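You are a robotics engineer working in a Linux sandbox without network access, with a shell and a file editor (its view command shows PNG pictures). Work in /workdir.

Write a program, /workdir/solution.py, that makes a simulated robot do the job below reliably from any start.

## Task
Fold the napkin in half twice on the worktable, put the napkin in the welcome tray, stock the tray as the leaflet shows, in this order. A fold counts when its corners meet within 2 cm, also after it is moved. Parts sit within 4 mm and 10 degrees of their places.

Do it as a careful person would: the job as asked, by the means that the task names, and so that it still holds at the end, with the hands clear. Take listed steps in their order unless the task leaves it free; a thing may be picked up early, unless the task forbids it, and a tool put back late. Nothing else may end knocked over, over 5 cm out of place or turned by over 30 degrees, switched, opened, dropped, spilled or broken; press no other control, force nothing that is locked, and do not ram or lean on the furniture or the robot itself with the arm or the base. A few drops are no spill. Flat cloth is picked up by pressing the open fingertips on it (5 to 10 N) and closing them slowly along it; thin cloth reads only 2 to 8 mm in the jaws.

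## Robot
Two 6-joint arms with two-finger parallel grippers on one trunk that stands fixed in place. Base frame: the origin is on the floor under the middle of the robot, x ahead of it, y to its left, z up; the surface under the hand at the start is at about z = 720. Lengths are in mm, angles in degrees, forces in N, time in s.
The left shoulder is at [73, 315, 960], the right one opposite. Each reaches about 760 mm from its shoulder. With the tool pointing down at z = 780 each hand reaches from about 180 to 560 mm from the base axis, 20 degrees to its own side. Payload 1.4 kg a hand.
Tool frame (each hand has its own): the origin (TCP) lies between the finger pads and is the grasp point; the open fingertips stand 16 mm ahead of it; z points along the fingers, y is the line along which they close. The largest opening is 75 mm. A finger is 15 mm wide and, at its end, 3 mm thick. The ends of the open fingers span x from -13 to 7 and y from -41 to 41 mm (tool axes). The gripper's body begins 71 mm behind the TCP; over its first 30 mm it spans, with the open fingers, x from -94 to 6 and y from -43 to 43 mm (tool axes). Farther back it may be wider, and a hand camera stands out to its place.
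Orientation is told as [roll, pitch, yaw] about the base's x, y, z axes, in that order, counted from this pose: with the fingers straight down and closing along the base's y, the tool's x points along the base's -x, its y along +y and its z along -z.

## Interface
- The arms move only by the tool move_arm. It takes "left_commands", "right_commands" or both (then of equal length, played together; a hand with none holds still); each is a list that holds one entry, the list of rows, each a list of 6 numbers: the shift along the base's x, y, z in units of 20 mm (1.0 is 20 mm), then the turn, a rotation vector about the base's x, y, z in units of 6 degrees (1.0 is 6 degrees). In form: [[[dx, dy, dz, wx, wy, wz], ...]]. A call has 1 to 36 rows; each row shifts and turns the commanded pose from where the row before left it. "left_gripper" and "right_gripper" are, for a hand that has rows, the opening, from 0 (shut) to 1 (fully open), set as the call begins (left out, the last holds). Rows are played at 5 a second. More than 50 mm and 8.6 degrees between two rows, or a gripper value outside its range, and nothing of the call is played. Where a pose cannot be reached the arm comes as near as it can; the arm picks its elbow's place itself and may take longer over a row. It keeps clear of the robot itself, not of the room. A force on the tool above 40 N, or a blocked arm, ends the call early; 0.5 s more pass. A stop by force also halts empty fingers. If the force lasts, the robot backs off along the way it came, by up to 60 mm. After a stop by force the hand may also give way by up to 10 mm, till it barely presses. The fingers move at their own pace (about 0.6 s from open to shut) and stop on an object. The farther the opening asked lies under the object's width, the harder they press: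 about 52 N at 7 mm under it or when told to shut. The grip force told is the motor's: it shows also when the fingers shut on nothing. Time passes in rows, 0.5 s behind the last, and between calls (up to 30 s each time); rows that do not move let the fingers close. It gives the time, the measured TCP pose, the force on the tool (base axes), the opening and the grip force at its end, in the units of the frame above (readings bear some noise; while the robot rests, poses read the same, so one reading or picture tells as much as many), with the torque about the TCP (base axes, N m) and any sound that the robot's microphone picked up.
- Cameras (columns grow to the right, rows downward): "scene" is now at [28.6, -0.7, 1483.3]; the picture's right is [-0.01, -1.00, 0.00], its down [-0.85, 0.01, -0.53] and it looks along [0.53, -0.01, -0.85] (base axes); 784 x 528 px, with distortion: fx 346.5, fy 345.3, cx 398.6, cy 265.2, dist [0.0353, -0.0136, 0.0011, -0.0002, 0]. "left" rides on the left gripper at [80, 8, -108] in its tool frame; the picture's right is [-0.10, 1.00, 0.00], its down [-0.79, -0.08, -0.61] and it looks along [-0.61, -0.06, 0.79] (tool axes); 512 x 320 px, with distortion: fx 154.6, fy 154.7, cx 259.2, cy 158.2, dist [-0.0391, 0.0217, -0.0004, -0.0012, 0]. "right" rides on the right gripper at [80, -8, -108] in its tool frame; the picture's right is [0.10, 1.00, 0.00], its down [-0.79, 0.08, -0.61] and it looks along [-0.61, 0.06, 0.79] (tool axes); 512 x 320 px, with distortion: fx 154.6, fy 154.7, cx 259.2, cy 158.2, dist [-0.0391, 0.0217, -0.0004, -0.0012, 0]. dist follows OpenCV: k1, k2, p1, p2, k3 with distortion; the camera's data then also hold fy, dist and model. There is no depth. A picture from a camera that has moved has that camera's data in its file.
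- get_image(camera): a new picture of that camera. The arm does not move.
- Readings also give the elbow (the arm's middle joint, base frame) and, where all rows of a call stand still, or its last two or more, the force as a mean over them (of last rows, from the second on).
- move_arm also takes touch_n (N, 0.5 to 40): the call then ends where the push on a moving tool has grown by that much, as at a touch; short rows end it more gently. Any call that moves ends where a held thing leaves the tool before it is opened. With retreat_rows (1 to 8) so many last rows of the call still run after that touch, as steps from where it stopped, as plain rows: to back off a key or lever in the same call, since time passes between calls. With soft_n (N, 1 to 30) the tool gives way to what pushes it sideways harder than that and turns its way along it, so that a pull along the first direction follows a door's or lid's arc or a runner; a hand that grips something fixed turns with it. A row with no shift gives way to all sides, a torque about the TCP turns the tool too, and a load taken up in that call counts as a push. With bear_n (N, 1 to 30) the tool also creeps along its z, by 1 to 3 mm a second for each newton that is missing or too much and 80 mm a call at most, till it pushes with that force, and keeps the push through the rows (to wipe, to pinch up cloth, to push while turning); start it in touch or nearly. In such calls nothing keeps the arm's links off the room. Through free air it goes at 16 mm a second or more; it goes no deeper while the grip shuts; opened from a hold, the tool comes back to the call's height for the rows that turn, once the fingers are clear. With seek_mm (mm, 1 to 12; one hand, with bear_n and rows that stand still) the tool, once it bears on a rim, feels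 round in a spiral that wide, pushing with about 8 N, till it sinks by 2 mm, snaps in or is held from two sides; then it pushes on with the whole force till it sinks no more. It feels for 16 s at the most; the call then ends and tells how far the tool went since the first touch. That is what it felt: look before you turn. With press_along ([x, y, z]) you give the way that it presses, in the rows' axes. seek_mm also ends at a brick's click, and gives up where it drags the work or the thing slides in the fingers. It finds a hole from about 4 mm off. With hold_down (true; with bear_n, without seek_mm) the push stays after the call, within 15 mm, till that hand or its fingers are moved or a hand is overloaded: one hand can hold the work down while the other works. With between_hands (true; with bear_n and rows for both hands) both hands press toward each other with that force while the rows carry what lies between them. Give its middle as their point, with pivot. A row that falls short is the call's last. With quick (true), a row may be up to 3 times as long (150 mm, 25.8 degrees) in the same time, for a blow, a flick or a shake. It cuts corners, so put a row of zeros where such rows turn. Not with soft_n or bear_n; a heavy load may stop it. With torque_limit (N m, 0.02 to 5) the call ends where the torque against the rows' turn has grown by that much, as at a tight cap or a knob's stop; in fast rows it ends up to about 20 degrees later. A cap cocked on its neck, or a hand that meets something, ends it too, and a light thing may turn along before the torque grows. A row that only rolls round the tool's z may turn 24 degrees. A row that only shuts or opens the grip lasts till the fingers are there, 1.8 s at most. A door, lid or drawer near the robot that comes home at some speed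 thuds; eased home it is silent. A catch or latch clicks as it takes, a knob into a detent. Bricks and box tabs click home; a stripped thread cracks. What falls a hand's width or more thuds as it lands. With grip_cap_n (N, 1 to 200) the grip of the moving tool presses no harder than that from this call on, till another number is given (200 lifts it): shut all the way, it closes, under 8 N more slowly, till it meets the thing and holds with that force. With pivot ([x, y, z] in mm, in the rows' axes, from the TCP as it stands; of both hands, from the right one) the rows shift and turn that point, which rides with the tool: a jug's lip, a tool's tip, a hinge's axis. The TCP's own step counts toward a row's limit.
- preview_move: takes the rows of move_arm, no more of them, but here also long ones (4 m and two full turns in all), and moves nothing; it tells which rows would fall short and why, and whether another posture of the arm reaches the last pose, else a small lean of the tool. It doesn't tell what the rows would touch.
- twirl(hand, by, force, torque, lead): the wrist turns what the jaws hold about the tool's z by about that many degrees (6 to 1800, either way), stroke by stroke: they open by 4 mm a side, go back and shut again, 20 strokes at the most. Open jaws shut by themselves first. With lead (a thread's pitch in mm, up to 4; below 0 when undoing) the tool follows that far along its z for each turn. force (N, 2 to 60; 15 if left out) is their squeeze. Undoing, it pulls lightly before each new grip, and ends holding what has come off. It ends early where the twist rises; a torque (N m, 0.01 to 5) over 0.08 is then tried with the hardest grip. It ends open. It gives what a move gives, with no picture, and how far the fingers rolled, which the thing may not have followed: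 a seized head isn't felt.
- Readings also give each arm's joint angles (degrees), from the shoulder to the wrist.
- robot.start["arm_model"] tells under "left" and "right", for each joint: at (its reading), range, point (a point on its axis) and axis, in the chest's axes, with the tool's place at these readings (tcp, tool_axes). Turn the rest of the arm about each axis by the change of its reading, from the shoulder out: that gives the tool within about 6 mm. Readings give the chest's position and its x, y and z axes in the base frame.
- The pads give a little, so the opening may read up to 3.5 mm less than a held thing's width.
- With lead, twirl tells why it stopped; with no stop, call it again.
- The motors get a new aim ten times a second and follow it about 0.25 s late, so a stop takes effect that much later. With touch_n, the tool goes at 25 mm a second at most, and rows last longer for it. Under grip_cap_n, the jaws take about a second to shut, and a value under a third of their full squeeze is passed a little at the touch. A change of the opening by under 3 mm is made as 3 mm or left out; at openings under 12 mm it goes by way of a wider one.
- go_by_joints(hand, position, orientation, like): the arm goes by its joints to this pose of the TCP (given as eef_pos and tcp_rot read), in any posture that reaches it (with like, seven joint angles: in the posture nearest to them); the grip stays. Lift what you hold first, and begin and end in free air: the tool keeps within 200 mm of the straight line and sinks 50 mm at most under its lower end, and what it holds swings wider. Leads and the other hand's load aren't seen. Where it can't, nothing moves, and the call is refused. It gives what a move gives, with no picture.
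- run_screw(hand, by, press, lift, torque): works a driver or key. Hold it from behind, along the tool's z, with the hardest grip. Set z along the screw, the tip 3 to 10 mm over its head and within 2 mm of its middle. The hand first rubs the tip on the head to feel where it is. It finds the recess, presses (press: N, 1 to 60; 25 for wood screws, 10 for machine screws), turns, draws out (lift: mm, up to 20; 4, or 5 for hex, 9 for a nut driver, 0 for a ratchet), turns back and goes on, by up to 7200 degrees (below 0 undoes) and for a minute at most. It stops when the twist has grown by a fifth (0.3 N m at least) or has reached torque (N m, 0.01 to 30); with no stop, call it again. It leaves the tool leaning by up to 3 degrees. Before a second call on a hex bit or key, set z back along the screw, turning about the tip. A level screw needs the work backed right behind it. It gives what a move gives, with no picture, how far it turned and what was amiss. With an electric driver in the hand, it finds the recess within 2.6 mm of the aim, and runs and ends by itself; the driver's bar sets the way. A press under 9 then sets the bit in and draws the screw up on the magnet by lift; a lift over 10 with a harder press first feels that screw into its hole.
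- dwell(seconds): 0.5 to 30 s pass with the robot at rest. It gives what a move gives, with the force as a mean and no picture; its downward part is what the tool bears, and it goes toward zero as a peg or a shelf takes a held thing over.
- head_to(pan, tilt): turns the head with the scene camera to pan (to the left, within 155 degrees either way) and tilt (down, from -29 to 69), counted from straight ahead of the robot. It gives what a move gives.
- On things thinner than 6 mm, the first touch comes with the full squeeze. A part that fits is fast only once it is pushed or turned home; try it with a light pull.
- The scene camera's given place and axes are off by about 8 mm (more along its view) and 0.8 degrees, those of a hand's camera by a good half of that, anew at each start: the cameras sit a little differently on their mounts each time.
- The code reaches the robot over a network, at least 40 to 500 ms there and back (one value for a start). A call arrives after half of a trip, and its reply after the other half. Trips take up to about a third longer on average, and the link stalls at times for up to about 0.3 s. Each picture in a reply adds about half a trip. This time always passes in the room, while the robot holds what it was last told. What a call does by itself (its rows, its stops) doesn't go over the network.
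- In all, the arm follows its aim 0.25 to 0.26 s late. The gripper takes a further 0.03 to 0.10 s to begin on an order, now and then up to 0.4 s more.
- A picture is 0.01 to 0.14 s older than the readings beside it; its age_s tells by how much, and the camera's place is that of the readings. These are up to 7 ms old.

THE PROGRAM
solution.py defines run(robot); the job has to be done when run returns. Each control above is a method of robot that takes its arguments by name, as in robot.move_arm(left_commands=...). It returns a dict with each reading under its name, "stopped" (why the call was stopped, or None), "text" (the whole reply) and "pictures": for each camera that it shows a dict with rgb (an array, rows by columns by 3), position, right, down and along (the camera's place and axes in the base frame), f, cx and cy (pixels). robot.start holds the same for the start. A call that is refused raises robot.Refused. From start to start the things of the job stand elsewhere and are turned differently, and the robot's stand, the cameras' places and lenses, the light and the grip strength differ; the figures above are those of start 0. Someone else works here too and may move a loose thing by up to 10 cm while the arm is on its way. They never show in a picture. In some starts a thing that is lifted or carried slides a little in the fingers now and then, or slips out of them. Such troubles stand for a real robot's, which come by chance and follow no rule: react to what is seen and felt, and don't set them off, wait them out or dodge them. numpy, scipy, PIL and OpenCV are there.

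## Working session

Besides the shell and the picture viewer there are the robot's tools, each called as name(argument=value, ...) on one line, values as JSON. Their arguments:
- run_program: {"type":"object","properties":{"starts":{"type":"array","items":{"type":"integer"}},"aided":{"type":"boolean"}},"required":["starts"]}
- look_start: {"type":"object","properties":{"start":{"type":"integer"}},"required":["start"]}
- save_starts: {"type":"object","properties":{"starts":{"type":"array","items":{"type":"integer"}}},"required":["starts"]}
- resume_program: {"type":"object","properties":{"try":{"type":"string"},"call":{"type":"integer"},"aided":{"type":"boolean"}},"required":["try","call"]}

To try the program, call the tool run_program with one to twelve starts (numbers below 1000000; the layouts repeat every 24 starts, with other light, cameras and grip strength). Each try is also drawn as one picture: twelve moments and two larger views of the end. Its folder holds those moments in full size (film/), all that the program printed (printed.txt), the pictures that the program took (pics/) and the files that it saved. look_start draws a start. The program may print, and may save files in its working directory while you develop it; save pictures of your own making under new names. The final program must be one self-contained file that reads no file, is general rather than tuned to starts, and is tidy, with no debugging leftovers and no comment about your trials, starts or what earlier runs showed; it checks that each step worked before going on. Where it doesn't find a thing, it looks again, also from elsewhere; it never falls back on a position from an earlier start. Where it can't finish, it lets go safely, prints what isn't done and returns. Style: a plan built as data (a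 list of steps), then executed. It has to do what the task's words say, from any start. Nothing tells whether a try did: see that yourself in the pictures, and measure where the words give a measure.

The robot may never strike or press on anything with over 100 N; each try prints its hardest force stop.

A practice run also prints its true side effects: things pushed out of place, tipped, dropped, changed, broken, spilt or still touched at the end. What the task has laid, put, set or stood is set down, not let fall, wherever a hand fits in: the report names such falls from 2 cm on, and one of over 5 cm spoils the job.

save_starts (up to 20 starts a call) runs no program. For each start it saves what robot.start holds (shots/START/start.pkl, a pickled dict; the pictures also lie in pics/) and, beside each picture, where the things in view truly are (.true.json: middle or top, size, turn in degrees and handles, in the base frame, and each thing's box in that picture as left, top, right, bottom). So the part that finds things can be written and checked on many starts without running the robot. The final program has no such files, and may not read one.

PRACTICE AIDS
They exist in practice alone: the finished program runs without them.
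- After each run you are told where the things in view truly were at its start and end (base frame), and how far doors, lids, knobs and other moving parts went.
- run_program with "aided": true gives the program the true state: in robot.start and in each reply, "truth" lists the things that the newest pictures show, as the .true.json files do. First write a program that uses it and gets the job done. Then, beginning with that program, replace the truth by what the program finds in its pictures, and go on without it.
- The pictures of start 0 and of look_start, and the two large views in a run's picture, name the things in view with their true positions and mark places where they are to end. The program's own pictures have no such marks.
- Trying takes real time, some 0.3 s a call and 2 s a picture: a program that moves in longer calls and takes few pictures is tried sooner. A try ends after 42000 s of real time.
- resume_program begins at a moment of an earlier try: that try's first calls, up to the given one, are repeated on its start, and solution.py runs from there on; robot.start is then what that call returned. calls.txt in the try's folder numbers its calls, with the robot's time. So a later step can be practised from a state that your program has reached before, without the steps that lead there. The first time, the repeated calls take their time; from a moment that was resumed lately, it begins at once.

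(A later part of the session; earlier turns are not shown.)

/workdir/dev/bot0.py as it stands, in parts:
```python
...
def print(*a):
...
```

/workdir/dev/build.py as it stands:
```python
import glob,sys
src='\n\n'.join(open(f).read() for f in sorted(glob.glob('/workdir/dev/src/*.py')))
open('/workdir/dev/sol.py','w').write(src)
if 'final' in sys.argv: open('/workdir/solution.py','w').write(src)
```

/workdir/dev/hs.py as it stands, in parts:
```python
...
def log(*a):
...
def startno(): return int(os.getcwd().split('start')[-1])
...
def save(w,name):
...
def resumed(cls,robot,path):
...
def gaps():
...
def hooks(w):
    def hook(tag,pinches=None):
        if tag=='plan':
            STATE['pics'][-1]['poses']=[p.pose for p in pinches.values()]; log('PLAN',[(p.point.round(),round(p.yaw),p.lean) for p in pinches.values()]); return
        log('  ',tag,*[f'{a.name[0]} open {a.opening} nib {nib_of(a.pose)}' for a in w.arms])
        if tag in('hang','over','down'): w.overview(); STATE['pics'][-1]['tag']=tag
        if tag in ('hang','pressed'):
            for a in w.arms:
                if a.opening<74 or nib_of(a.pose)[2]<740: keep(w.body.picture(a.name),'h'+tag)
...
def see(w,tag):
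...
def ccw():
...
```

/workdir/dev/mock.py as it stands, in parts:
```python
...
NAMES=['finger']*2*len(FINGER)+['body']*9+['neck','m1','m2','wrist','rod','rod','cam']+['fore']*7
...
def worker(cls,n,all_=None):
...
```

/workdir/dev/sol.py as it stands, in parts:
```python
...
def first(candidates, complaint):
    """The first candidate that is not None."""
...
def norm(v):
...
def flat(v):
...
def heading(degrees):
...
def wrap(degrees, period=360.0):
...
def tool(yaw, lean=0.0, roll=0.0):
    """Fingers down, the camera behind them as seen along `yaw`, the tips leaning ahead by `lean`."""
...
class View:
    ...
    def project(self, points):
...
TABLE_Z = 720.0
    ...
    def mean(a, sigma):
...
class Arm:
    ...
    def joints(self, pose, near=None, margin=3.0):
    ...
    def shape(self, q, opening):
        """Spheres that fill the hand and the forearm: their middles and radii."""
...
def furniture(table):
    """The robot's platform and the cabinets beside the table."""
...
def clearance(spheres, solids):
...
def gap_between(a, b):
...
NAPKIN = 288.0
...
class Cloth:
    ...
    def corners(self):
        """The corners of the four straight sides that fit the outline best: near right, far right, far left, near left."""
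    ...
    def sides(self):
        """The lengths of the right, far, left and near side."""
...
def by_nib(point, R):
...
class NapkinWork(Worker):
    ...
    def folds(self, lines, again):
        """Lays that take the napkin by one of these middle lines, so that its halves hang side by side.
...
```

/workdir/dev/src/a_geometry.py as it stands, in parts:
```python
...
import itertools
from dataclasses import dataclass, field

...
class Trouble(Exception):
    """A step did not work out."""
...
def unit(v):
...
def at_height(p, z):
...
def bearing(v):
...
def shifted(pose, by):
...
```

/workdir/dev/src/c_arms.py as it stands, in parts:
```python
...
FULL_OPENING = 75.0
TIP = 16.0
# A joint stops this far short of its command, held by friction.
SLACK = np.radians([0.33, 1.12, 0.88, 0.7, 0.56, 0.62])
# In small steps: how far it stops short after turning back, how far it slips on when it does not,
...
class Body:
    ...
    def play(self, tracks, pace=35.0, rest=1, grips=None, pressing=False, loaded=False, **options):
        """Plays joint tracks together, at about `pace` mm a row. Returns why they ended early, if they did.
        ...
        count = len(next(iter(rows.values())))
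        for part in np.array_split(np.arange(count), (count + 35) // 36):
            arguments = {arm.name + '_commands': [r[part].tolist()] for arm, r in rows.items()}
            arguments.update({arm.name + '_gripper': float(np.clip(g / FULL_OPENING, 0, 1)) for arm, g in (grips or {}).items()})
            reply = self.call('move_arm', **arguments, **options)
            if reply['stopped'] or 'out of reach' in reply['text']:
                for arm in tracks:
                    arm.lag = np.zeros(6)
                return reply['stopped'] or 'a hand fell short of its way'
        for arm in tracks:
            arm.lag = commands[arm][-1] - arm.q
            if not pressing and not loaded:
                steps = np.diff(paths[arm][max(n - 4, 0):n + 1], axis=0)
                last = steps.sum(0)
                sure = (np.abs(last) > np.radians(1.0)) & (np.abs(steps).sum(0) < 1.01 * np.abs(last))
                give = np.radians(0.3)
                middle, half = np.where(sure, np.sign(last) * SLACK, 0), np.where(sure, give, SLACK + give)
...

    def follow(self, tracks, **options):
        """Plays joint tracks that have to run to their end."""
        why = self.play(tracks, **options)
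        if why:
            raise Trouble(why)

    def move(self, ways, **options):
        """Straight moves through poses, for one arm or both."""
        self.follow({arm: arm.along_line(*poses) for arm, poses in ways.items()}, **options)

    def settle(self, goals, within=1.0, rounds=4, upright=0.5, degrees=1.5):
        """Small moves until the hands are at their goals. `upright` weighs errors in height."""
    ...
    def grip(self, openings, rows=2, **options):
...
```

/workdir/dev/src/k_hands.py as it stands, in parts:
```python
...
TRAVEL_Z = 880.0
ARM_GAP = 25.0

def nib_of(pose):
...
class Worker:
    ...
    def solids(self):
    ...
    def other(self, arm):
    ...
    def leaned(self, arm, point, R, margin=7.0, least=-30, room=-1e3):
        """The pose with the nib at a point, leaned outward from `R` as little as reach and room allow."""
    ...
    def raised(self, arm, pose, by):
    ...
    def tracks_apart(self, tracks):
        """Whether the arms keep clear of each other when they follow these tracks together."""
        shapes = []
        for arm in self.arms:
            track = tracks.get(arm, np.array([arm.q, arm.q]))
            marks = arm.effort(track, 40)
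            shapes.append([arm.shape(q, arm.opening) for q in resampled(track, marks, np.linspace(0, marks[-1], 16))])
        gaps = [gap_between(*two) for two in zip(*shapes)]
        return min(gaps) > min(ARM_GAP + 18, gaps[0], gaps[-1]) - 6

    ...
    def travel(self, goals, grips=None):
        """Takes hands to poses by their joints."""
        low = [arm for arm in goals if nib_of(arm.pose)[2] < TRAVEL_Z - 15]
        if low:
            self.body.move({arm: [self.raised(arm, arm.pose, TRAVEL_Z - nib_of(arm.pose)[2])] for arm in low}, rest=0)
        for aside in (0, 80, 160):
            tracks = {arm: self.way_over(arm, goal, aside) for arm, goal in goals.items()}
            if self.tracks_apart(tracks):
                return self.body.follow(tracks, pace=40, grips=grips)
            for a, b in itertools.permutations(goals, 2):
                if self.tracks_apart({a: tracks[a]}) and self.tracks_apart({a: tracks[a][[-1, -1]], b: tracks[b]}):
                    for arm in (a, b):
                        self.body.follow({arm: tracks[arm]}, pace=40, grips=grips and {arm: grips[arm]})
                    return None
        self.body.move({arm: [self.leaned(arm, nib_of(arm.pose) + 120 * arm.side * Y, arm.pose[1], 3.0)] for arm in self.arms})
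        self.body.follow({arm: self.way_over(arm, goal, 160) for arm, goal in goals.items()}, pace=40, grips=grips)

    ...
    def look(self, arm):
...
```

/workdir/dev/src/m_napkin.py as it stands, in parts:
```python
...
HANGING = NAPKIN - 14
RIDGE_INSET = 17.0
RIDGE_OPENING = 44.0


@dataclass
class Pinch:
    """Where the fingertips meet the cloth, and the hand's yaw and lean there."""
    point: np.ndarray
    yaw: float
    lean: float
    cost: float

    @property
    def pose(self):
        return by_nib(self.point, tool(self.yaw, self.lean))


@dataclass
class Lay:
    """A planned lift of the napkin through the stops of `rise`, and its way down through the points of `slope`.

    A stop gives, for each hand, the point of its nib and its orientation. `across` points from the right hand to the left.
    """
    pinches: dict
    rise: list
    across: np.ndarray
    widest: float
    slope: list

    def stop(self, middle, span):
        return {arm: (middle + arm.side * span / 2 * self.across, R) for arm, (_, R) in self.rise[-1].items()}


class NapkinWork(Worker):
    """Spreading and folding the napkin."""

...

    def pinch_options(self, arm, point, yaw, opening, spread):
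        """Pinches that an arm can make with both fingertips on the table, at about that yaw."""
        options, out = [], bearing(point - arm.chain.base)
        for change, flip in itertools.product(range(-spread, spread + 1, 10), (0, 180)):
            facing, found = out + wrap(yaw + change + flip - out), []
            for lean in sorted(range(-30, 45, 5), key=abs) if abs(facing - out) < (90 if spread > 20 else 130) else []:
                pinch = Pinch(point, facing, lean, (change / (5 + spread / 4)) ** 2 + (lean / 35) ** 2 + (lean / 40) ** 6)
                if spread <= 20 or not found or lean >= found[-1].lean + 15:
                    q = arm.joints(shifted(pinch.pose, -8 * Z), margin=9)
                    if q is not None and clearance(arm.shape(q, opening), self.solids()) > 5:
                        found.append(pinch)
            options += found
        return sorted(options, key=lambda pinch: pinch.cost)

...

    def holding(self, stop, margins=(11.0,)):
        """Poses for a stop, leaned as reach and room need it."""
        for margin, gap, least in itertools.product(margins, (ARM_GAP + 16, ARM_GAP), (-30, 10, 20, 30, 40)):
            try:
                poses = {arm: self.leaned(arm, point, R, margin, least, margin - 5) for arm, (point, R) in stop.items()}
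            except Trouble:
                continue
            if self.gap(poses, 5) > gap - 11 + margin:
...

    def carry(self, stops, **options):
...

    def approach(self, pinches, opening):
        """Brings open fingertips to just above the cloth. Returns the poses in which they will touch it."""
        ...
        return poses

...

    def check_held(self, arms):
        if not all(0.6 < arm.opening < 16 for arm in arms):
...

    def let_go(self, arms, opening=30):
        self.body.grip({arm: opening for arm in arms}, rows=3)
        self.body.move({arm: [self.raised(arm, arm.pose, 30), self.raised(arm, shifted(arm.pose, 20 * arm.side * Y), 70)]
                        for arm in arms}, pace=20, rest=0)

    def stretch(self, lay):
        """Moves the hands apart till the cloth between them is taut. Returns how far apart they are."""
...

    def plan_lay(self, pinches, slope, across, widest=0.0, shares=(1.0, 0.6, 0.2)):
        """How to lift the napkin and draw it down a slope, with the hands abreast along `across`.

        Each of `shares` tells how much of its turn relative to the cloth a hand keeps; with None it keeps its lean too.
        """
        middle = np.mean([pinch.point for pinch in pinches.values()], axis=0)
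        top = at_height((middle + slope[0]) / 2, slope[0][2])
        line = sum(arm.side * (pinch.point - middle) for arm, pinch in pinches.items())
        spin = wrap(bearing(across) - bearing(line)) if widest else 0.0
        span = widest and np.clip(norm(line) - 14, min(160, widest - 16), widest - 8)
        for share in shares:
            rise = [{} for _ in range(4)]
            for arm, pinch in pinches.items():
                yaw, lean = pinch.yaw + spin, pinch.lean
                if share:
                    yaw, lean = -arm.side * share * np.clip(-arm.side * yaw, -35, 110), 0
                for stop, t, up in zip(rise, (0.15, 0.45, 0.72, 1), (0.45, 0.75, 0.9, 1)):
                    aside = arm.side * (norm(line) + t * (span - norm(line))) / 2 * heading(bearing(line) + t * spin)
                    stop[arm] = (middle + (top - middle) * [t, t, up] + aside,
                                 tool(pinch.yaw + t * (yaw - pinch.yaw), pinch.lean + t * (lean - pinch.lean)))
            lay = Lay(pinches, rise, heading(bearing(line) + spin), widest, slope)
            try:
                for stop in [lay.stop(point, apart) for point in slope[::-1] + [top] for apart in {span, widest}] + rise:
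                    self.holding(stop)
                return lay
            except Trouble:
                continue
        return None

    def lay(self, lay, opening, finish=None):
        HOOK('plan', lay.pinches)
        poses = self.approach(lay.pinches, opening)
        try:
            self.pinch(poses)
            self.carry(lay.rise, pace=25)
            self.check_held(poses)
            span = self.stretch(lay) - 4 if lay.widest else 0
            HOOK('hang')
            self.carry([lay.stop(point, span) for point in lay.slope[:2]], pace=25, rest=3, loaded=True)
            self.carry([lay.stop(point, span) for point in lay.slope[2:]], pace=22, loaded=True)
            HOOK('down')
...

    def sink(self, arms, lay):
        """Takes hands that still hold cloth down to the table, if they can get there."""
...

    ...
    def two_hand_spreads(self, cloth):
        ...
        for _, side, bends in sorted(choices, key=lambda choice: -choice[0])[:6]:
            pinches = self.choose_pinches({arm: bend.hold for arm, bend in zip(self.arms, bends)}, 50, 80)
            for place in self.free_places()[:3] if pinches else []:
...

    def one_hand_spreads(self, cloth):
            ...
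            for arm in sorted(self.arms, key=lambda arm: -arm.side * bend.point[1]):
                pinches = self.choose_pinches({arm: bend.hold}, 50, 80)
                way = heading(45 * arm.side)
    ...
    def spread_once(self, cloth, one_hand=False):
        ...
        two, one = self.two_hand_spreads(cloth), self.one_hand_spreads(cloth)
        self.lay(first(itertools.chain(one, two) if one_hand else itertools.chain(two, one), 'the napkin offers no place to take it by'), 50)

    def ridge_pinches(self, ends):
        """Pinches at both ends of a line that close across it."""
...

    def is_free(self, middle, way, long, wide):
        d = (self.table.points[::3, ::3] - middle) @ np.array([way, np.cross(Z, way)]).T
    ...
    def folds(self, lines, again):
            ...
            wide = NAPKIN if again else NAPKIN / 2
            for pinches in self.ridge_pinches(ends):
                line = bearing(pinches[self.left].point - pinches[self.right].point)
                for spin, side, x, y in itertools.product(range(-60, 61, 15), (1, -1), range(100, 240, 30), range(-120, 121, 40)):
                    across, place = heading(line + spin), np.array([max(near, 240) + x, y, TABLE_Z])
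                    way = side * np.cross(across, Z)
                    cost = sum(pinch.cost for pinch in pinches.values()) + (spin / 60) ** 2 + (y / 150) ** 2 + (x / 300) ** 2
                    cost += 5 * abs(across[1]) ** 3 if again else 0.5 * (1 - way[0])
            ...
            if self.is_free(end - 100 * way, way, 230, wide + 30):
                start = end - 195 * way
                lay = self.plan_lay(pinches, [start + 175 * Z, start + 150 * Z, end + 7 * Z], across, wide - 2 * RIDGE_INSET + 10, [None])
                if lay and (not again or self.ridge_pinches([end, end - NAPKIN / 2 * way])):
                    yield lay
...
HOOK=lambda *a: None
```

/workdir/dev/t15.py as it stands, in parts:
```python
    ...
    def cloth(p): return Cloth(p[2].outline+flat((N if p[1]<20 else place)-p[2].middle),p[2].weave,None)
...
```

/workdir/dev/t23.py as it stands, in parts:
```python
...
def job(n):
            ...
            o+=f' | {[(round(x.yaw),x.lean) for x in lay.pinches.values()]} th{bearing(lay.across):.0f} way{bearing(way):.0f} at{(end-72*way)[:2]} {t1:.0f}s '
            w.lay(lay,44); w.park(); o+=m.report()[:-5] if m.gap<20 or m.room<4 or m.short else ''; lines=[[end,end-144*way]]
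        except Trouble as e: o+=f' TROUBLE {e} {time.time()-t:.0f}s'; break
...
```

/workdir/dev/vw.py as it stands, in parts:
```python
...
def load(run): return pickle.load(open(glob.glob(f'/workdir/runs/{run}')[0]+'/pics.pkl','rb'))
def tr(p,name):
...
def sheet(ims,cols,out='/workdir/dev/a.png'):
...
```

View /workdir/dev/a.png

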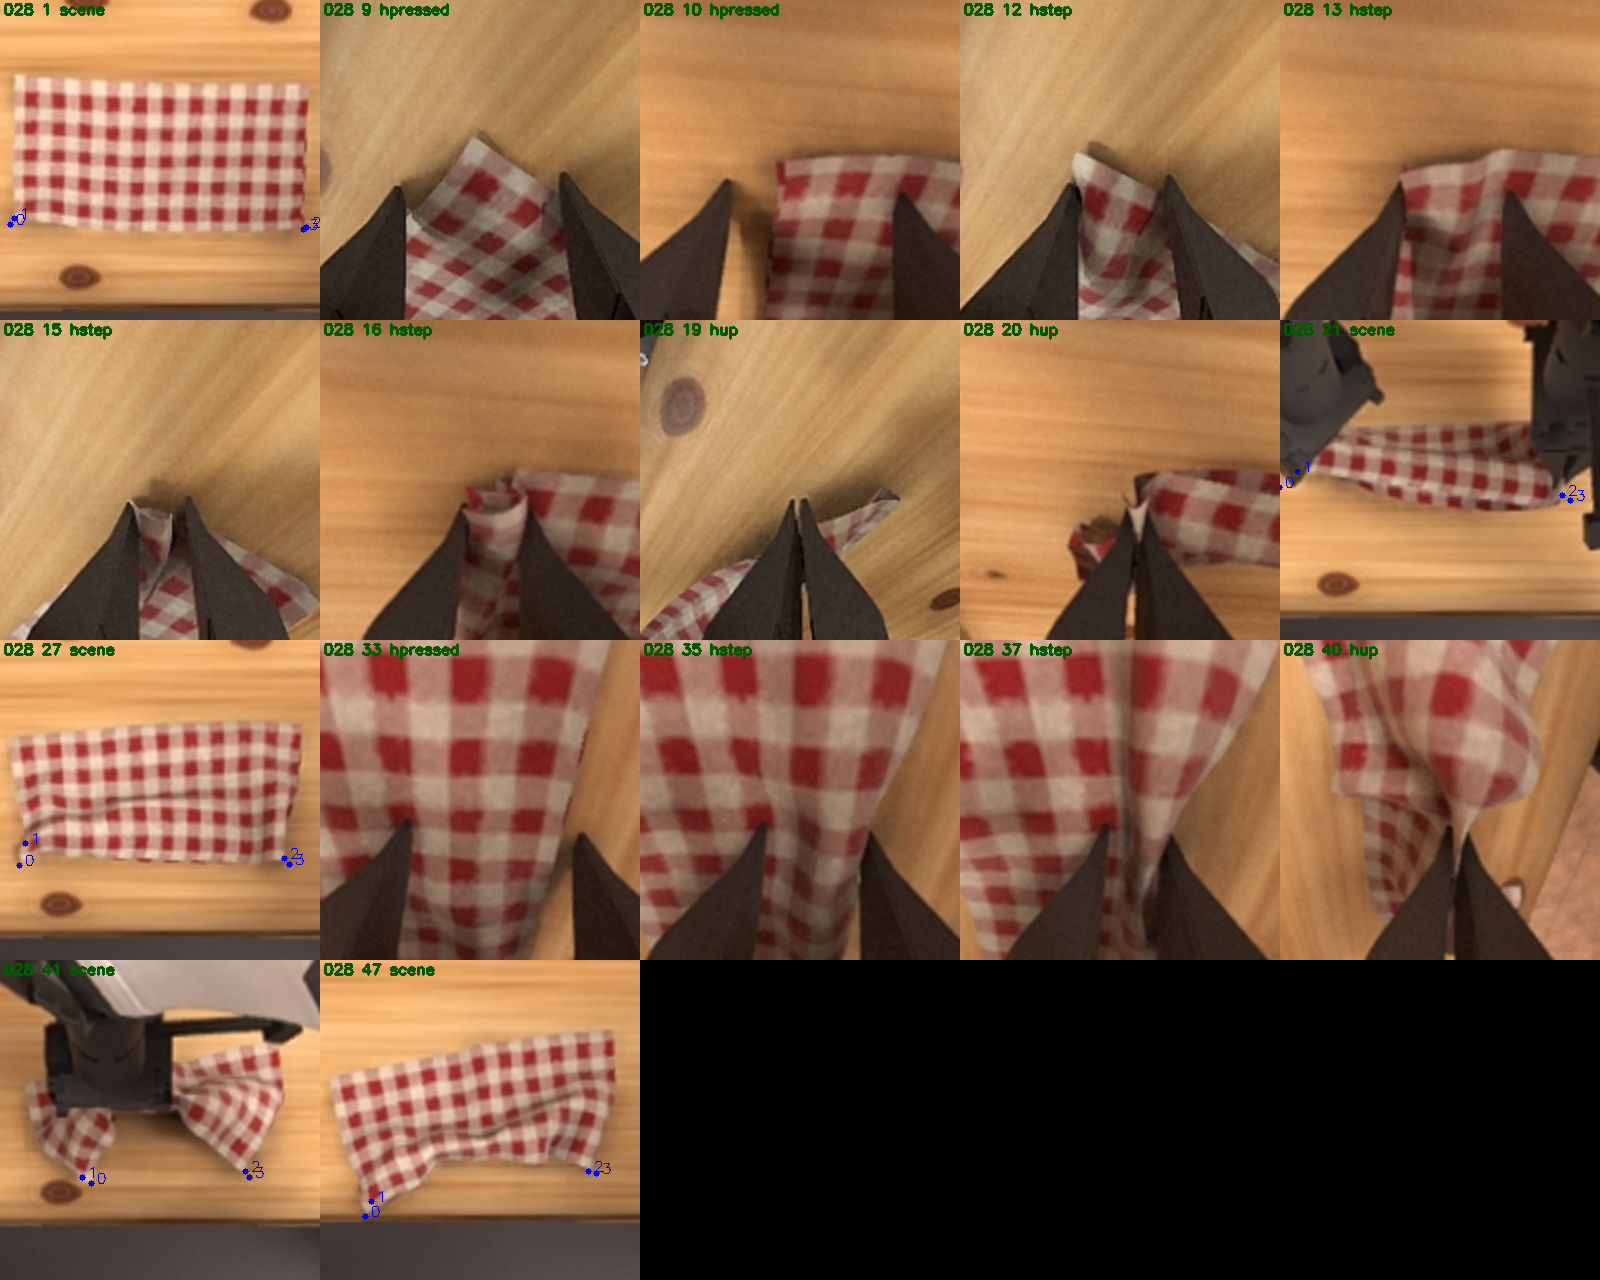

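```bash
cd /workdir/dev
cat > t27.py <<'E'
from mock import *
np.set_printoptions(precision=0,suppress=True,linewidth=200)
def opts(w,arm,p,yaw,op,rolls=(0,),leans=range(-30,45,10)):
    o=[]
    for y,lean,roll in itertools.product((yaw,yaw+180),leans,rolls):
        pose=by_nib(p,tool(y,lean,roll)); q=arm.joints(pose,margin=8)
        if q is not None:
            s=arm.shape(q,op)
            if clearance(s,furniture(w.table))>5: o.append(((round(wrap(y)),lean,roll),s))
    return o
def best(A,B,g=30):
    for a,b in sorted(itertools.product(A,B),key=lambda ab:sum(abs(x[0][1])**3+.5*abs(x[0][2])**3 for x in ab)):
        if gap_between(a[1],b[1])>g: return f'{a[0]}{b[0]}'.replace(' ','')
    return '-'
def job(n):
    w,m=worker(NapkinWork,n); o=''; near=max(w.table.low[0],240)
    for name,th,x in (('A',0,near+110),('T',180,near+130),('S',90,near+110),('S2',60,near+110),('S3',120,near+110)):
      for y in (-80,0,80):
        c=np.array([x,y,720.]); u=heading(th); pc=c+55*u; po=c-58*u; ph=c-32*u; o+=f'{n} {name} y{y}: '
        for ac,ao in (w.arms,w.arms[::-1]):
            if abs(u[1])>.5 and ac is w.right: continue
            RL=(-30,-15,0,15,30)
            o+=f'  closed={ac.name[0]} cfirst {best(opts(w,ac,pc,th,3),opts(w,ao,po,th+90,50))} ofirst {best(opts(w,ac,pc,th,60),opts(w,ao,ph,th+90,3,RL))}'
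        o+='\n'
    return o
from multiprocessing import Pool
print(''.join(Pool(2).map(job,[0,10])))
E
python t27.py
```

```text
0 A y-80:   closed=l cfirst - ofirst -  closed=r cfirst - ofirst (0,-10,0)(-90,-20,30)
0 A y0:   closed=l cfirst - ofirst -  closed=r cfirst - ofirst -
0 A y80:   closed=l cfirst - ofirst (0,-10,0)(90,-20,-30)  closed=r cfirst - ofirst -
0 T y-80:   closed=l cfirst (0,20,0)(-90,-30,0) ofirst (0,20,0)(-90,-20,-30)  closed=r cfirst - ofirst -
0 T y0:   closed=l cfirst - ofirst (0,20,0)(-90,-30,-30)  closed=r cfirst - ofirst (0,20,0)(90,-30,30)
0 T y80:   closed=l cfirst - ofirst -  closed=r cfirst (0,20,0)(90,-30,0) ofirst (0,20,0)(90,-20,30)
0 S y-80:   closed=l cfirst (-90,30,0)(0,-20,0) ofirst (-90,20,0)(0,0,30)
0 S y0:   closed=l cfirst (-90,30,0)(0,-20,0) ofirst (-90,20,0)(0,0,30)
0 S y80:   closed=l cfirst (90,-20,0)(0,-10,0) ofirst (90,-20,0)(0,0,15)
0 S2 y-80:   closed=l cfirst (60,-20,0)(150,-10,0) ofirst (60,-20,0)(-30,0,15)
0 S2 y0:   closed=l cfirst (60,-20,0)(150,-10,0) ofirst (60,-20,0)(150,0,-15)
0 S2 y80:   closed=l cfirst (60,-20,0)(150,-10,0) ofirst (60,-20,0)(150,0,-15)
0 S3 y-80:   closed=l cfirst (-60,30,0)(30,-20,0) ofirst (-60,20,0)(30,0,30)
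0 S3 y0:   closed=l cfirst (-60,40,0)(30,0,0) ofirst (-60,20,0)(30,0,30)
0 S3 y80:   closed=l cfirst (-60,40,0)(30,0,0) ofirst (-60,20,0)(30,0,30)
10 A y-80:   closed=l cfirst - ofirst -  closed=r cfirst - ofirst -
10 A y0:   closed=l cfirst - ofirst -  closed=r cfirst - ofirst -
10 A y80:   closed=l cfirst - ofirst -  closed=r cfirst - ofirst -
10 T y-80:   closed=l cfirst (0,20,0)(-90,-30,0) ofirst (0,30,0)(-90,-30,-15)  closed=r cfirst (0,40,0)(-90,30,0) ofirst -
10 T y0:   closed=l cfirst (0,40,0)(90,20,0) ofirst (0,30,0)(-90,-30,-15)  closed=r cfirst (0,40,0)(-90,20,0) ofirst (0,30,0)(90,-30,15)
10 T y80:   closed=l cfirst (0,40,0)(90,30,0) ofirst -  closed=r cfirst (0,20,0)(90,-30,0) ofirst (0,30,0)(90,-30,15)
10 S y-80:   closed=l cfirst (-90,30,0)(0,-20,0) ofirst (-90,20,0)(0,0,30)
10 S y0:   closed=l cfirst (90,-30,0)(0,0,0) ofirst (-90,20,0)(0,0,30)
10 S y80:   closed=l cfirst (90,-30,0)(0,0,0) ofirst (90,-20,0)(0,0,15)
10 S2 y-80:   closed=l cfirst (60,-20,0)(-30,-10,0) ofirst (60,-20,0)(-30,0,15)
10 S2 y0:   closed=l cfirst (60,-20,0)(150,-10,0) ofirst (60,-20,0)(150,0,-15)
10 S2 y80:   closed=l cfirst (60,-20,0)(150,-10,0) ofirst (60,-20,0)(150,0,-15)
10 S3 y-80:   closed=l cfirst (-60,40,0)(30,0,0) ofirst (-60,20,0)(30,0,30)
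10 S3 y0:   closed=l cfirst (-60,40,0)(30,0,0) ofirst (-60,20,0)(30,0,30)
10 S3 y80:   closed=l cfirst (-60,40,0)(30,10,0) ofirst (-60,20,0)(30,10,30)
```

```bash
cd /workdir/dev; cat > t28.py <<'E'
from vw import *
ims=[]
for r in ('023_*','024_*','021_*','025_*'):
    p=[p for p in load(r) if p['tag']=='scene'][0]; C=np.array(tr(p,'napkin')['own_corners'],float); C[:,2]=721; v=p['view']
    t=np.linspace(-.05,1.05,396); u,w=np.meshgrid(t,t); u=u[...,None]; w=w[...,None]
    P=(1-u)*(1-w)*C[0]+u*(1-w)*C[1]+u*w*C[2]+(1-u)*w*C[3]; uv=v.project(P).astype('f4')
    im=cv2.remap(v.rgb,uv[...,0],uv[...,1],cv2.INTER_CUBIC)
    for k in (18,198,378): im[k,::2]=im[::2,k]=(0,0,255)
    ims.append(im)
sheet(ims,4)
E
python t28.py
```

```text
(no output)
```

View /workdir/dev/a.png

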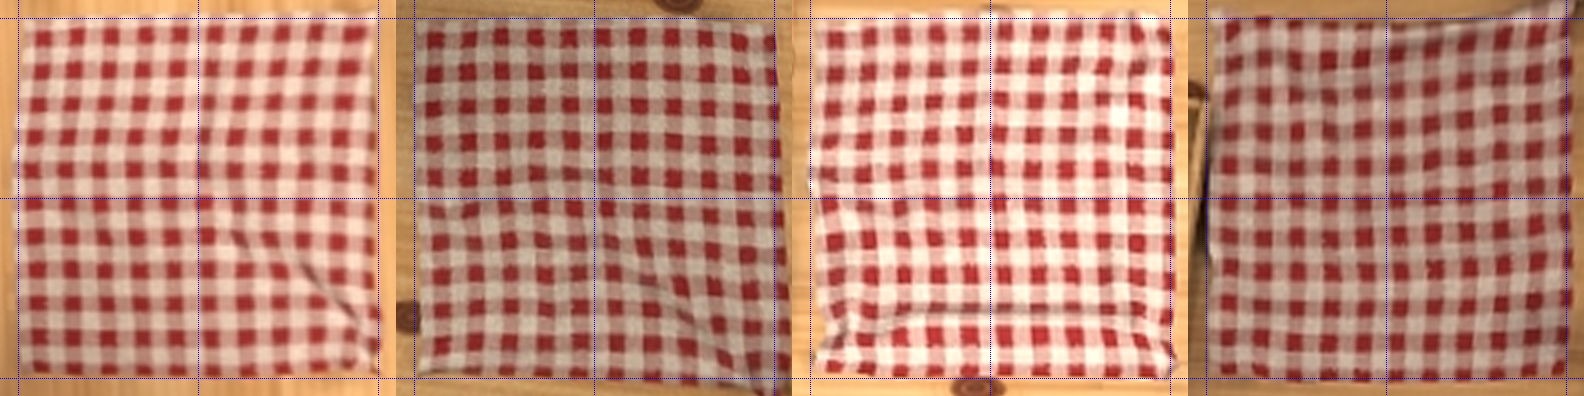

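```bash
cd /workdir/dev
cat > t25.py <<'E'
from hs import *
from mock import NAMES
def rep(w,P,op):
  for mode in ('true','read'):
    S=[]
    for a,p in zip(w.arms,P):
        q=a.joints(p,margin=1); f=a.fixes
        if mode=='read': a.fixes=[]
        S.append(a.shape(q,op)); a.fixes=f
    G=np.linalg.norm(S[0][0][:,None]-S[1][0][None],axis=-1)-S[0][1][:,None]-S[1][1][None]; i,j=np.unravel_index(G.argmin(),G.shape); print(mode,round(G.min()),NAMES[i],NAMES[j])
w=resumed(NapkinWork,None,'/workdir/runs/019_start136/half.pkl')
rep(w,[by_nib(np.array([409,10,750.]),tool(-91,20)),by_nib(np.array([293,13,750.]),tool(89,20))],60)
w=resumed(NapkinWork,None,'/workdir/runs/018_start77/flat.pkl')
import re
l=[l for l in open('/workdir/runs/024_start77/log.txt') if 'PLAN' in l][0]; print(l); n=[float(x) for x in re.findall(r'-?\d+\.?',l.split('PLAN')[1])]
for z in (790,850,880): rep(w,[by_nib(np.array([n[0],n[1],z]),tool(n[3],n[4])),by_nib(np.array([n[5],n[6],z]),tool(n[8],n[9]))],44)
w=resumed(NapkinWork,None,'/workdir/runs/023_start136/half.pkl')
print('ok cases'); rep(w,[by_nib(np.array([399,23,718.]),tool(-65,34)),by_nib(np.array([435,-57,722.]),tool(-64,-34))],3)
rep(w,[by_nib(np.array([393,27,718.]),tool(-65,34)),by_nib(np.array([435,-58,722.]),tool(-64,-34))],75)
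E
python t25.py
```

```text
true 12 finger finger
read 10 finger finger
[1 0s 3r] PLAN [(array([563.,  36., 720.]), 3, 20), (array([316.,  25., 720.]), 3, 15)]
Traceback (most recent call last):
  File "/workdir/dev/t25.py", line 16, in <module>
    for z in (790,850,880): rep(w,[by_nib(np.array([n[0],n[1],z]),tool(n[3],n[4])),by_nib(np.array([n[5],n[6],z]),tool(n[8],n[9]))],44)
                            ~~~^^^^^^^^^^^^^^^^^^^^^^^^^^^^^^^^^^^^^^^^^^^^^^^^^^^^^^^^^^^^^^^^^^^^^^^^^^^^^^^^^^^^^^^^^^^^^^^^^^^^^^^^
  File "/workdir/dev/t25.py", line 9, in rep
    S.append(a.shape(q,op)); a.fixes=f
             ~~~~~~~^^^^^^
  File "/workdir/dev/sol.py", line 518, in shape
    read_p, read_R, P, _ = self.chain.frames(q)
                           ~~~~~~~~~~~~~~~~~^^^
  File "/workdir/dev/sol.py", line 113, in frames
    R = R @ turn(q[i] * self.A[i])
                 ~^^^
TypeError: 'NoneType' object is not subscriptable
```

```bash
cd /workdir/dev; sed -i 's/^for z in (790,850,880): rep.*/for z in (790,830,880): rep(w,[w.leaned(w.left,np.array([n[0],n[1],z]),tool(n[3],n[4]),5),w.leaned(w.right,np.array([n[5],n[6],z]),tool(n[8],n[9]),5)],44)/' t25.py; python t25.py | tail -12; sed -n 100,112p ../runs/024_start77/calls.txt
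```

```text
true 30 cam finger
read 29 cam finger
true 30 cam finger
read 28 cam finger
true 25 cam finger
read 24 cam finger
ok cases
true 43 body cam
read 44 body cam
true 50 body cam
read 51 body cam
100 251.2 s move_arm
101 253.0 s move_arm
102 254.6 s move_arm
103 256.7 s move_arm
104 261.2 s move_arm
105 265.4 s move_arm
106 265.5 s get_image
107 265.8 s get_image
108 273.6 s move_arm
109 278.5 s move_arm
```

```bash
cd /workdir/dev; cp -r src src_old1; python - <<'E'
s=open('src/m_napkin.py').read()
def sub(a,b,new):
    global s
    i=s.index(a); j=s.index(b,i); s=s[:i]+new+s[j:]
sub("RIDGE_INSET =","@dataclass\nclass Lay",'''RIDGE_INSET = 17.0


@dataclass
class Pinch:
    """Where the fingertips meet the cloth, and the hand's yaw, opening and lean there.

    To take several layers, one finger starts beside the hem and sweeps it in while the hand moves by `draw`.
    That hand then tilts away to make room for the other.
    """
    point: np.ndarray
    yaw: float
    opening: float = 50.0
    draw: np.ndarray = None
    lean: float = 0.0
    cost: float = 0.0

    @property
    def pose(self):
        return by_nib(self.point, tool(self.yaw, self.lean))

    @property
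    def grasp(self):
        return self.point if self.draw is None else self.point + self.draw

    @property
    def tilt(self):
        return 0.0 if self.draw is None else 30 * np.sign(self.draw @ heading(self.yaw + 90))

    @property
    def held(self):
        return by_nib(self.grasp + 6 * Z, tool(self.yaw, self.lean, self.tilt))


''')
sub("    def pinch_options","    def holding",'''    def pinch_options(self, arm, wish, spread):
        """Pinches like the wished one that an arm can make with both fingertips on the table, each with the arm's shape."""
        options, out = [], bearing(wish.point - arm.chain.base)
        for change, flip in itertools.product(range(-spread, spread + 1, 10), (0, 180)):
            yaw, last = out + wrap(wish.yaw + change + flip - out), None
            for lean in sorted(range(-25, 45, 5), key=abs) if abs(yaw - out) < (90 if spread > 20 else 130) else []:
                if spread > 20 and last is not None and lean < last + 15:
                    continue
                pinch = replace(wish, yaw=yaw, lean=lean, cost=(change / (5 + spread / 4)) ** 2 + (lean / 35) ** 2 + (lean / 40) ** 6)
                q = arm.joints(shifted(pinch.pose, -8 * Z), margin=9)
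                if q is not None and clearance(arm.shape(q, wish.opening), self.solids()) > 5:
                    q, last = arm.joints(pinch.held, q, margin=6), lean
                    if q is not None:
                        options.append((pinch, arm.shape(q, wish.opening if wish.draw is None else 3)))
        return options

    def choose_pinches(self, wishes, spread):
        """The best pinches like the wished ones that the hands can make together."""
        options = [self.pinch_options(arm, wish, spread) for arm, wish in wishes.items()]
        best, least = None, np.inf
        for choice in sorted(itertools.product(*options), key=lambda c: sum(pinch.cost for pinch, _ in c)):
            pinches, shapes = zip(*choice)
            cost = sum(pinch.cost for pinch in pinches)
            if cost > least:
                break
            gap = gap_between(*shapes) if len(shapes) > 1 else np.inf
            cost += 0.2 * max(ARM_GAP + 12 - gap, 0)
            if gap > ARM_GAP and cost < least:
                best, least = dict(zip(wishes, pinches)), cost
        return best

''')
s=s.replace("(ARM_GAP + 16, ARM_GAP)","(ARM_GAP + 10, ARM_GAP)")
sub("    def approach","    def check_held",'''    def approach(self, pinches):
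        """Brings open fingertips to just above the cloth. Returns the poses in which they will touch it."""
        self.travel({arm: self.raised(arm, pinch.pose, 70) for arm, pinch in pinches.items()},
                    {arm: pinch.opening for arm, pinch in pinches.items()})
        for arm in pinches:
            self.look(arm)
        poses = {arm: self.leaned(arm, pinch.point, pinch.pose[1], 6.0) for arm, pinch in pinches.items()}
        hover = {arm: shifted(pose, 12 * Z) for arm, pose in poses.items()}
        self.body.move({arm: [pose] for arm, pose in hover.items()}, pace=18)
        self.body.settle(hover, within=1.5, rounds=3, degrees=1.5)
        return poses

    def pinch(self, pinches):
        """Presses the fingertips on the cloth and shuts them. Raises Trouble if they get nothing."""
        poses = self.approach(pinches)
        depths = {arm: np.clip(18 * (norm(flat(pose[0]) - arm.chain.base) / 430) ** 1.5, 12, 24) for arm, pose in poses.items()}
        self.body.move({arm: [shifted(pose, -depths[arm] * Z)] for arm, pose in poses.items()}, pace=10, pressing=True)
        HOOK('pressed')
        shut, draws = {arm: 0 for arm in poses}, {arm: pinch.draw for arm, pinch in pinches.items() if pinch.draw is not None}
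        if draws:
            self.body.move({arm: [shifted(arm.pose, draw)] for arm, draw in draws.items()},
                           pace=8, rest=5, pressing=True, grips=shut, grip_cap_n=60)
        elif self.body.grip(shut, rows=8, grip_cap_n=60)['stopped']:
            raise Trouble('the fingers jammed on the table')
        HOOK('shut')
        self.body.move({arm: [pinches[arm].held if draws else self.raised(arm, pose, 25)] for arm, pose in poses.items()}, pace=15)
        self.check_held(poses)

''')
sub("    def plan_lay","    def sink",'''    def plan_lay(self, pinches, slope, across, widest=0.0, shares=(1.0, 0.6, 0.2)):
        """How to lift the napkin and draw it down a slope, with the hands abreast along `across`.

        Each of `shares` tells how much of its turn relative to the cloth a hand keeps; with None it keeps its lean too.
        """
        middle = np.mean([pinch.grasp for pinch in pinches.values()], axis=0)
        top = at_height((middle + slope[0]) / 2, slope[0][2])
        line = sum(arm.side * (pinch.grasp - middle) for arm, pinch in pinches.items())
        spin = wrap(bearing(across) - bearing(line)) if widest else 0.0
        span = widest and np.clip(0.95 * norm(line), min(160, widest - 16), widest - 8)
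        for share in shares:
            rise = [{} for _ in range(4)]
            for arm, pinch in pinches.items():
                yaw, lean = pinch.yaw + spin, pinch.lean
                if share:
                    yaw, lean = -arm.side * share * np.clip(-arm.side * yaw, -35, 110), 0
                for stop, t, up in zip(rise, (0.15, 0.45, 0.72, 1), (0.45, 0.75, 0.9, 1)):
                    aside = arm.side * (norm(line) + t * (span - norm(line))) / 2 * heading(bearing(line) + t * spin)
                    stop[arm] = (middle + (top - middle) * [t, t, up] + aside,
                                 tool(pinch.yaw + t * (yaw - pinch.yaw), pinch.lean + t * (lean - pinch.lean), pinch.tilt))
            lay = Lay(pinches, rise, heading(bearing(line) + spin), widest, slope)
            try:
                for stop in [lay.stop(point, apart) for point in slope[::-1] + [top] for apart in {span, widest}] + rise:
                    self.holding(stop)
                return lay
            except Trouble:
                continue
        return None

    def lay(self, lay):
        HOOK('plan', lay.pinches)
        arms = list(lay.pinches)
        try:
            for sweeping in (True, False):
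                pinches = {arm: pinch for arm, pinch in lay.pinches.items() if (pinch.draw is not None) == sweeping}
                if pinches:
                    self.pinch(pinches)
            self.carry(lay.rise, pace=25)
            self.check_held(arms)
            span = self.stretch(lay) - 4 if lay.widest else 0
            HOOK('hang')
            self.carry([lay.stop(point, span) for point in lay.slope[:2]], pace=25, rest=3, loaded=True)
            self.carry([lay.stop(point, span) for point in lay.slope[2:]], pace=22, loaded=True)
            HOOK('down')
        except Trouble:
            self.sink([arm for arm in arms if 0.6 < arm.opening < 16], lay)
            raise
        finally:
            self.let_go([arm for arm in arms if arm.opening < 20 or nib_of(arm.pose)[2] < TABLE_Z + 40])

''')
s=s.replace('''    def let_go(self, arms, opening=30):
''','''    def let_go(self, arms, opening=30):
        if not arms:
            return
''')
s=s.replace("{arm: bend.hold for arm, bend in zip(self.arms, bends)}, 50, 80)","{arm: Pinch(*bend.hold) for arm, bend in zip(self.arms, bends)}, 80)").replace("{arm: bend.hold}, 50, 80)","{arm: Pinch(*bend.hold)}, 80)").replace("take it by'), 50)","take it by'))")
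sub("    def ridge_pinches","    def is_free",'''    def ridge_pinches(self, ends, double):
        """Pinches at both ends of a line. If the cloth lies `double`, its hems are at the first end."""
        along = unit(ends[1] - ends[0])
        wishes = [Pinch(ends[0] + RIDGE_INSET * along, bearing(along), 44), Pinch(ends[1] - RIDGE_INSET * along, bearing(along), 44)]
        if double:
            wishes = [Pinch(ends[0] + 14 * along, bearing(along) + 90, 52, 22 * along), replace(wishes[1], opening=64)]
        choices = [self.choose_pinches(dict(zip(self.arms, wishes[::order])), 0) for order in (1, -1) if order * along[1] < 0.4]
        return [pinches for pinches in choices if pinches]

''')
s=s.replace("self.ridge_pinches(ends):","self.ridge_pinches(ends, not again):").replace("range(-60, 61, 15)","range(-90, 91, 15)").replace("(spin / 60) ** 2","(spin / 90) ** 2")
s=s.replace("across, wide - 2 * RIDGE_INSET + 10, [None])","across, apart + 10, [None])").replace("self.ridge_pinches([end, end - NAPKIN / 2 * way])","self.ridge_pinches([end - NAPKIN / 2 * way, end], True)")
s=s.replace("                start = end - 195 * way\n","                start, apart = end - 195 * way, norm(pinches[self.left].grasp - pinches[self.right].grasp)\n")
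open('src/m_napkin.py','w').write(s)
s=open('src/a_geometry.py').read(); s=s.replace("import dataclass, field","import dataclass, field, replace"); open('src/a_geometry.py','w').write(s)
s=open('src/k_hands.py').read(); s=s.replace("ARM_GAP = 25.0","ARM_GAP = 34.0").replace("min(ARM_GAP + 18, gaps[0], gaps[-1]) - 6","min(ARM_GAP + 12, gaps[0], gaps[-1]) - 4").replace("arm.pose[1], 3.0)] for arm in self.arms})","arm.pose[1], 3.0)] for arm in goals})"); open('src/k_hands.py','w').write(s)
s=open('src/c_arms.py').read()
sub("    def follow","    def move(",'''    def follow(self, tracks, **options):
        """Plays joint tracks that have to run to about their end."""
        why = self.play(tracks, **options)
        if why and (why != SHORT or any(norm(arm.chain.pose(track[-1])[0] - arm.read[0]) > 25 for arm, track in tracks.items())):
            raise Trouble(why)

''')
s=s.replace("or 'a hand fell short of its way'","or SHORT").replace("TIP = 16.0\n","TIP = 16.0\nSHORT = 'a hand fell short of its way'\n")
open('src/c_arms.py','w').write(s)
E
python build.py; sed -i 's/w.lay(lay,44)/w.lay(lay)/; s/lines=\[\[end,end-144\*way\]\]/lines=[[end-144*way,end]]/' t23.py; time python t23.py 16 5 21 12 7 8 20 10
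```

```text
16 c [392.   0.] | [(-87, 0), (-87, 0)] th168 way78 at[430.   0.] 3s  | [(78, -15), (-12, -5)] th78 way-12 at[340.  40.] 1s 
5 c [442.  34.] | [(87, 0), (87, 0)] th12 way-78 at[450.   0.] 1s  | [(12, 15), (102, 25)] th87 way-3 at[360.   0.] 0s 
21 c [440.  94.] | [(87, 0), (87, 0)] th12 way-78 at[450.  40.] 1s  | [(12, -15), (-78, -10)] th102 way12 at[420.   0.] 2s 
12 c [480. 124.] | [(3, 25), (3, 35)] th3 way-87 at[500.  80.] 5s  | [(3, 15), (93, 25)] th93 way3 at[410.  80.] 0s 
7 c [ 492. -176.] | [(-93, 25), (-93, 0)] th177 way87 at[500. -80.] 3s  | [(-93, 20), (-3, 15)] th87 way-3 at[410. -80.] 0s 
8 c [ 442. -112.] | [(-87, 0), (-87, 0)] th168 way78 at[450. -40.] 1s  | [(-102, 25), (-12, 15)] th93 way3 at[360.  -0.] 0s 
20 c [466. -62.] | [(-87, 5), (-87, 5)] th-177 way93 at[500. -80.] 3s  | [(-87, 25), (3, 15)] th78 way-12 at[440.  -0.] 1s 
10 c [492. -16.] | [(-87, 0), (-87, 0)] th168 way78 at[500.   0.] 1s  | [(78, -20), (-12, 0)] th78 way-12 at[440.  -0.] 0s  TROUBLE the right hand cannot reach [497. -36. 711.] 1s
real	0m22.109s
user	0m41.888s
sys	0m0.566s
```

```bash
cd /workdir/dev; cat > p_ridge.py <<'E'
import sys; sys.path.insert(0,'/workdir/dev')
from hs import *
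@guarded
def run(robot):
    n=startno(); w=resumed(NapkinWork,robot,f'/workdir/runs/018_start{n}/flat.pkl'); hooks(w); see(w,'flat')
    a,b,c,d=ccw(); R=a+143*unit(b-a); L=d+143*unit(c-d)
    lay=first(w.folds([[L,R],[(a+d)/2,(b+c)/2]],True),'none'); w.lay(lay); cl=see(w,'fold1'); w.way=way=lay.slope[-1]-lay.slope[0]; save(w,'half')
    C=cl.corners(); k=int(cl.sides()[0]>cl.sides()[1]); C=np.roll(C,k,axis=0)
    w.lay(first(w.folds([sorted([(C[1]+C[2])/2,(C[3]+C[0])/2],key=lambda p:p@way)],False),'none')); see(w,'fold2'); save(w,'quarter')
E
cp p_ridge.py ../solution.py; sed -i "s/if tag in ('hang','pressed'):/if tag in ('hang',):/" hs.py
```

```text
(no output)
```

resume_program(try="018_start136", call=57, aided=true)

```text
start 136: the program ran to its end; ended at 210 s after 31 calls; force stops 0; side effects: none; picture: runs/029_start136/film.png
truly, at the start (base frame, mm): napkin middle [407.0, 40.0, 742.0], its own corners [[412.0, 38.0, 720.0], [453.0, -40.0, 725.0], [351.0, 6.0, 721.0], [414.0, 132.0, 721.0]], 20% lying open; worktable top [610.0, -5.0, 720.0], turned -90.0 degrees; welcome tray top [545.0, -390.0, 726.0], turned 104.0 degrees; welcome tray middle [483.0, -405.0, 734.0], turned 104.0 degrees; schnapps flask middle [539.0, 496.0, 740.0], turned 2.0 degrees; cranberry jam jar middle [551.0, 266.0, 753.0], turned 166.0 degrees; apricot jam jar middle [261.0, 265.0, 753.0], turned -21.0 degrees; little honey jar middle [445.0, 290.0, 753.0], turned -90.0 degrees; pewter cup middle [278.0, 411.0, 751.0], turned 143.0 degrees; pewter cup middle [370.0, 370.0, 751.0], turned -90.0 degrees; souvenir cow bell middle [370.0, 290.0, 757.0], turned -90.0 degrees; wooden heart middle [267.0, 329.0, 759.0], turned -140.0 degrees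; pantry board middle [410.0, 330.0, 724.0], turned -90.0 degrees
truly, at the end (base frame, mm): napkin middle [440.0, -22.0, 723.0], its own corners [[580.0, 65.0, 721.0], [573.0, 61.0, 722.0], [285.0, 20.0, 724.0], [290.0, 27.0, 731.0]], 49% lying open; worktable top [610.0, -5.0, 720.0], turned -90.0 degrees; welcome tray top [545.0, -390.0, 726.0], turned 104.0 degrees; welcome tray middle [483.0, -405.0, 734.0], turned 104.0 degrees; schnapps flask middle [539.0, 496.0, 740.0], turned 2.0 degrees; cranberry jam jar middle [551.0, 266.0, 753.0], turned 166.0 degrees; apricot jam jar middle [261.0, 265.0, 753.0], turned -21.0 degrees; little honey jar middle [445.0, 290.0, 753.0], turned -90.0 degrees; pewter cup middle [278.0, 411.0, 751.0], turned 143.0 degrees; souvenir cow bell middle [370.0, 290.0, 757.0], turned -90.0 degrees; welcome tray leaflet middle [719.0, 55.0, 853.0], turned -87.0 degrees; pantry board middle [410.0, 330.0, 724.0], turned -90.0 degrees
EXC {arm: arm.along_line(*poses) for arm, poses in ways.items()}, **options)
                      ~~~~~~~~~~~~~~^^^^^^^^
  File "/workdir/dev/sol.py", line 536, in along_line
    raise Trouble(f'the {self.name} hand cannot reach {b[0].round()}')
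sol.Trouble: the left hand cannot reach [446.  10. 734.]
```

resume_program(try="018_start77", call=106, aided=true)

```text
start 77: the program ran to its end; ended at 379 s after 53 calls; force stops 0; side effects: none; picture: runs/030_start77/film.png
truly, at the start (base frame, mm): napkin middle [457.0, 40.0, 742.0], its own corners [[462.0, 38.0, 720.0], [503.0, -40.0, 725.0], [401.0, 6.0, 721.0], [464.0, 132.0, 721.0]], 20% lying open; worktable top [660.0, -5.0, 720.0], turned -90.0 degrees; welcome tray top [485.0, -279.0, 726.0], turned 180.0 degrees; welcome tray middle [485.0, -342.0, 734.0], turned 180.0 degrees; schnapps flask middle [541.0, 495.0, 740.0], turned 1.0 degrees; cranberry jam jar middle [592.0, 264.0, 753.0], turned -176.0 degrees; apricot jam jar middle [258.0, 251.0, 739.0], turned 107.0 degrees; little honey jar middle [644.0, 383.0, 740.0], turned -89.0 degrees; pewter cup middle [487.0, 371.0, 751.0], turned -88.0 degrees; pewter cup middle [398.0, 463.0, 736.0], turned -8.0 degrees; souvenir cow bell middle [415.0, 288.0, 757.0], turned -88.0 degrees; wooden heart middle [311.0, 468.0, 730.0], turned 8.0 degrees; pantry board middle [454.0, 329.0, 724.0], turned -88.0 degrees
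truly, at the end (base frame, mm): napkin middle [381.0, -21.0, 729.0], its own corners [[274.0, -37.0, 721.0], [263.0, -18.0, 733.0], [311.0, 63.0, 739.0], [414.0, 48.0, 737.0]], 31% lying open; worktable top [660.0, -5.0, 720.0], turned -90.0 degrees; welcome tray top [485.0, -279.0, 726.0], turned 180.0 degrees; welcome tray middle [485.0, -342.0, 734.0], turned 180.0 degrees; schnapps flask middle [541.0, 495.0, 740.0], turned 1.0 degrees; cranberry jam jar middle [592.0, 264.0, 753.0], turned -176.0 degrees; apricot jam jar middle [258.0, 251.0, 739.0], turned 107.0 degrees; little honey jar middle [644.0, 383.0, 740.0], turned -89.0 degrees; pewter cup middle [487.0, 371.0, 751.0], turned -88.0 degrees; pewter cup middle [398.0, 463.0, 736.0], turned -8.0 degrees; souvenir cow bell middle [415.0, 288.0, 757.0], turned -88.0 degrees; wooden heart middle [311.0, 468.0, 730.0], turned 8.0 degrees
```

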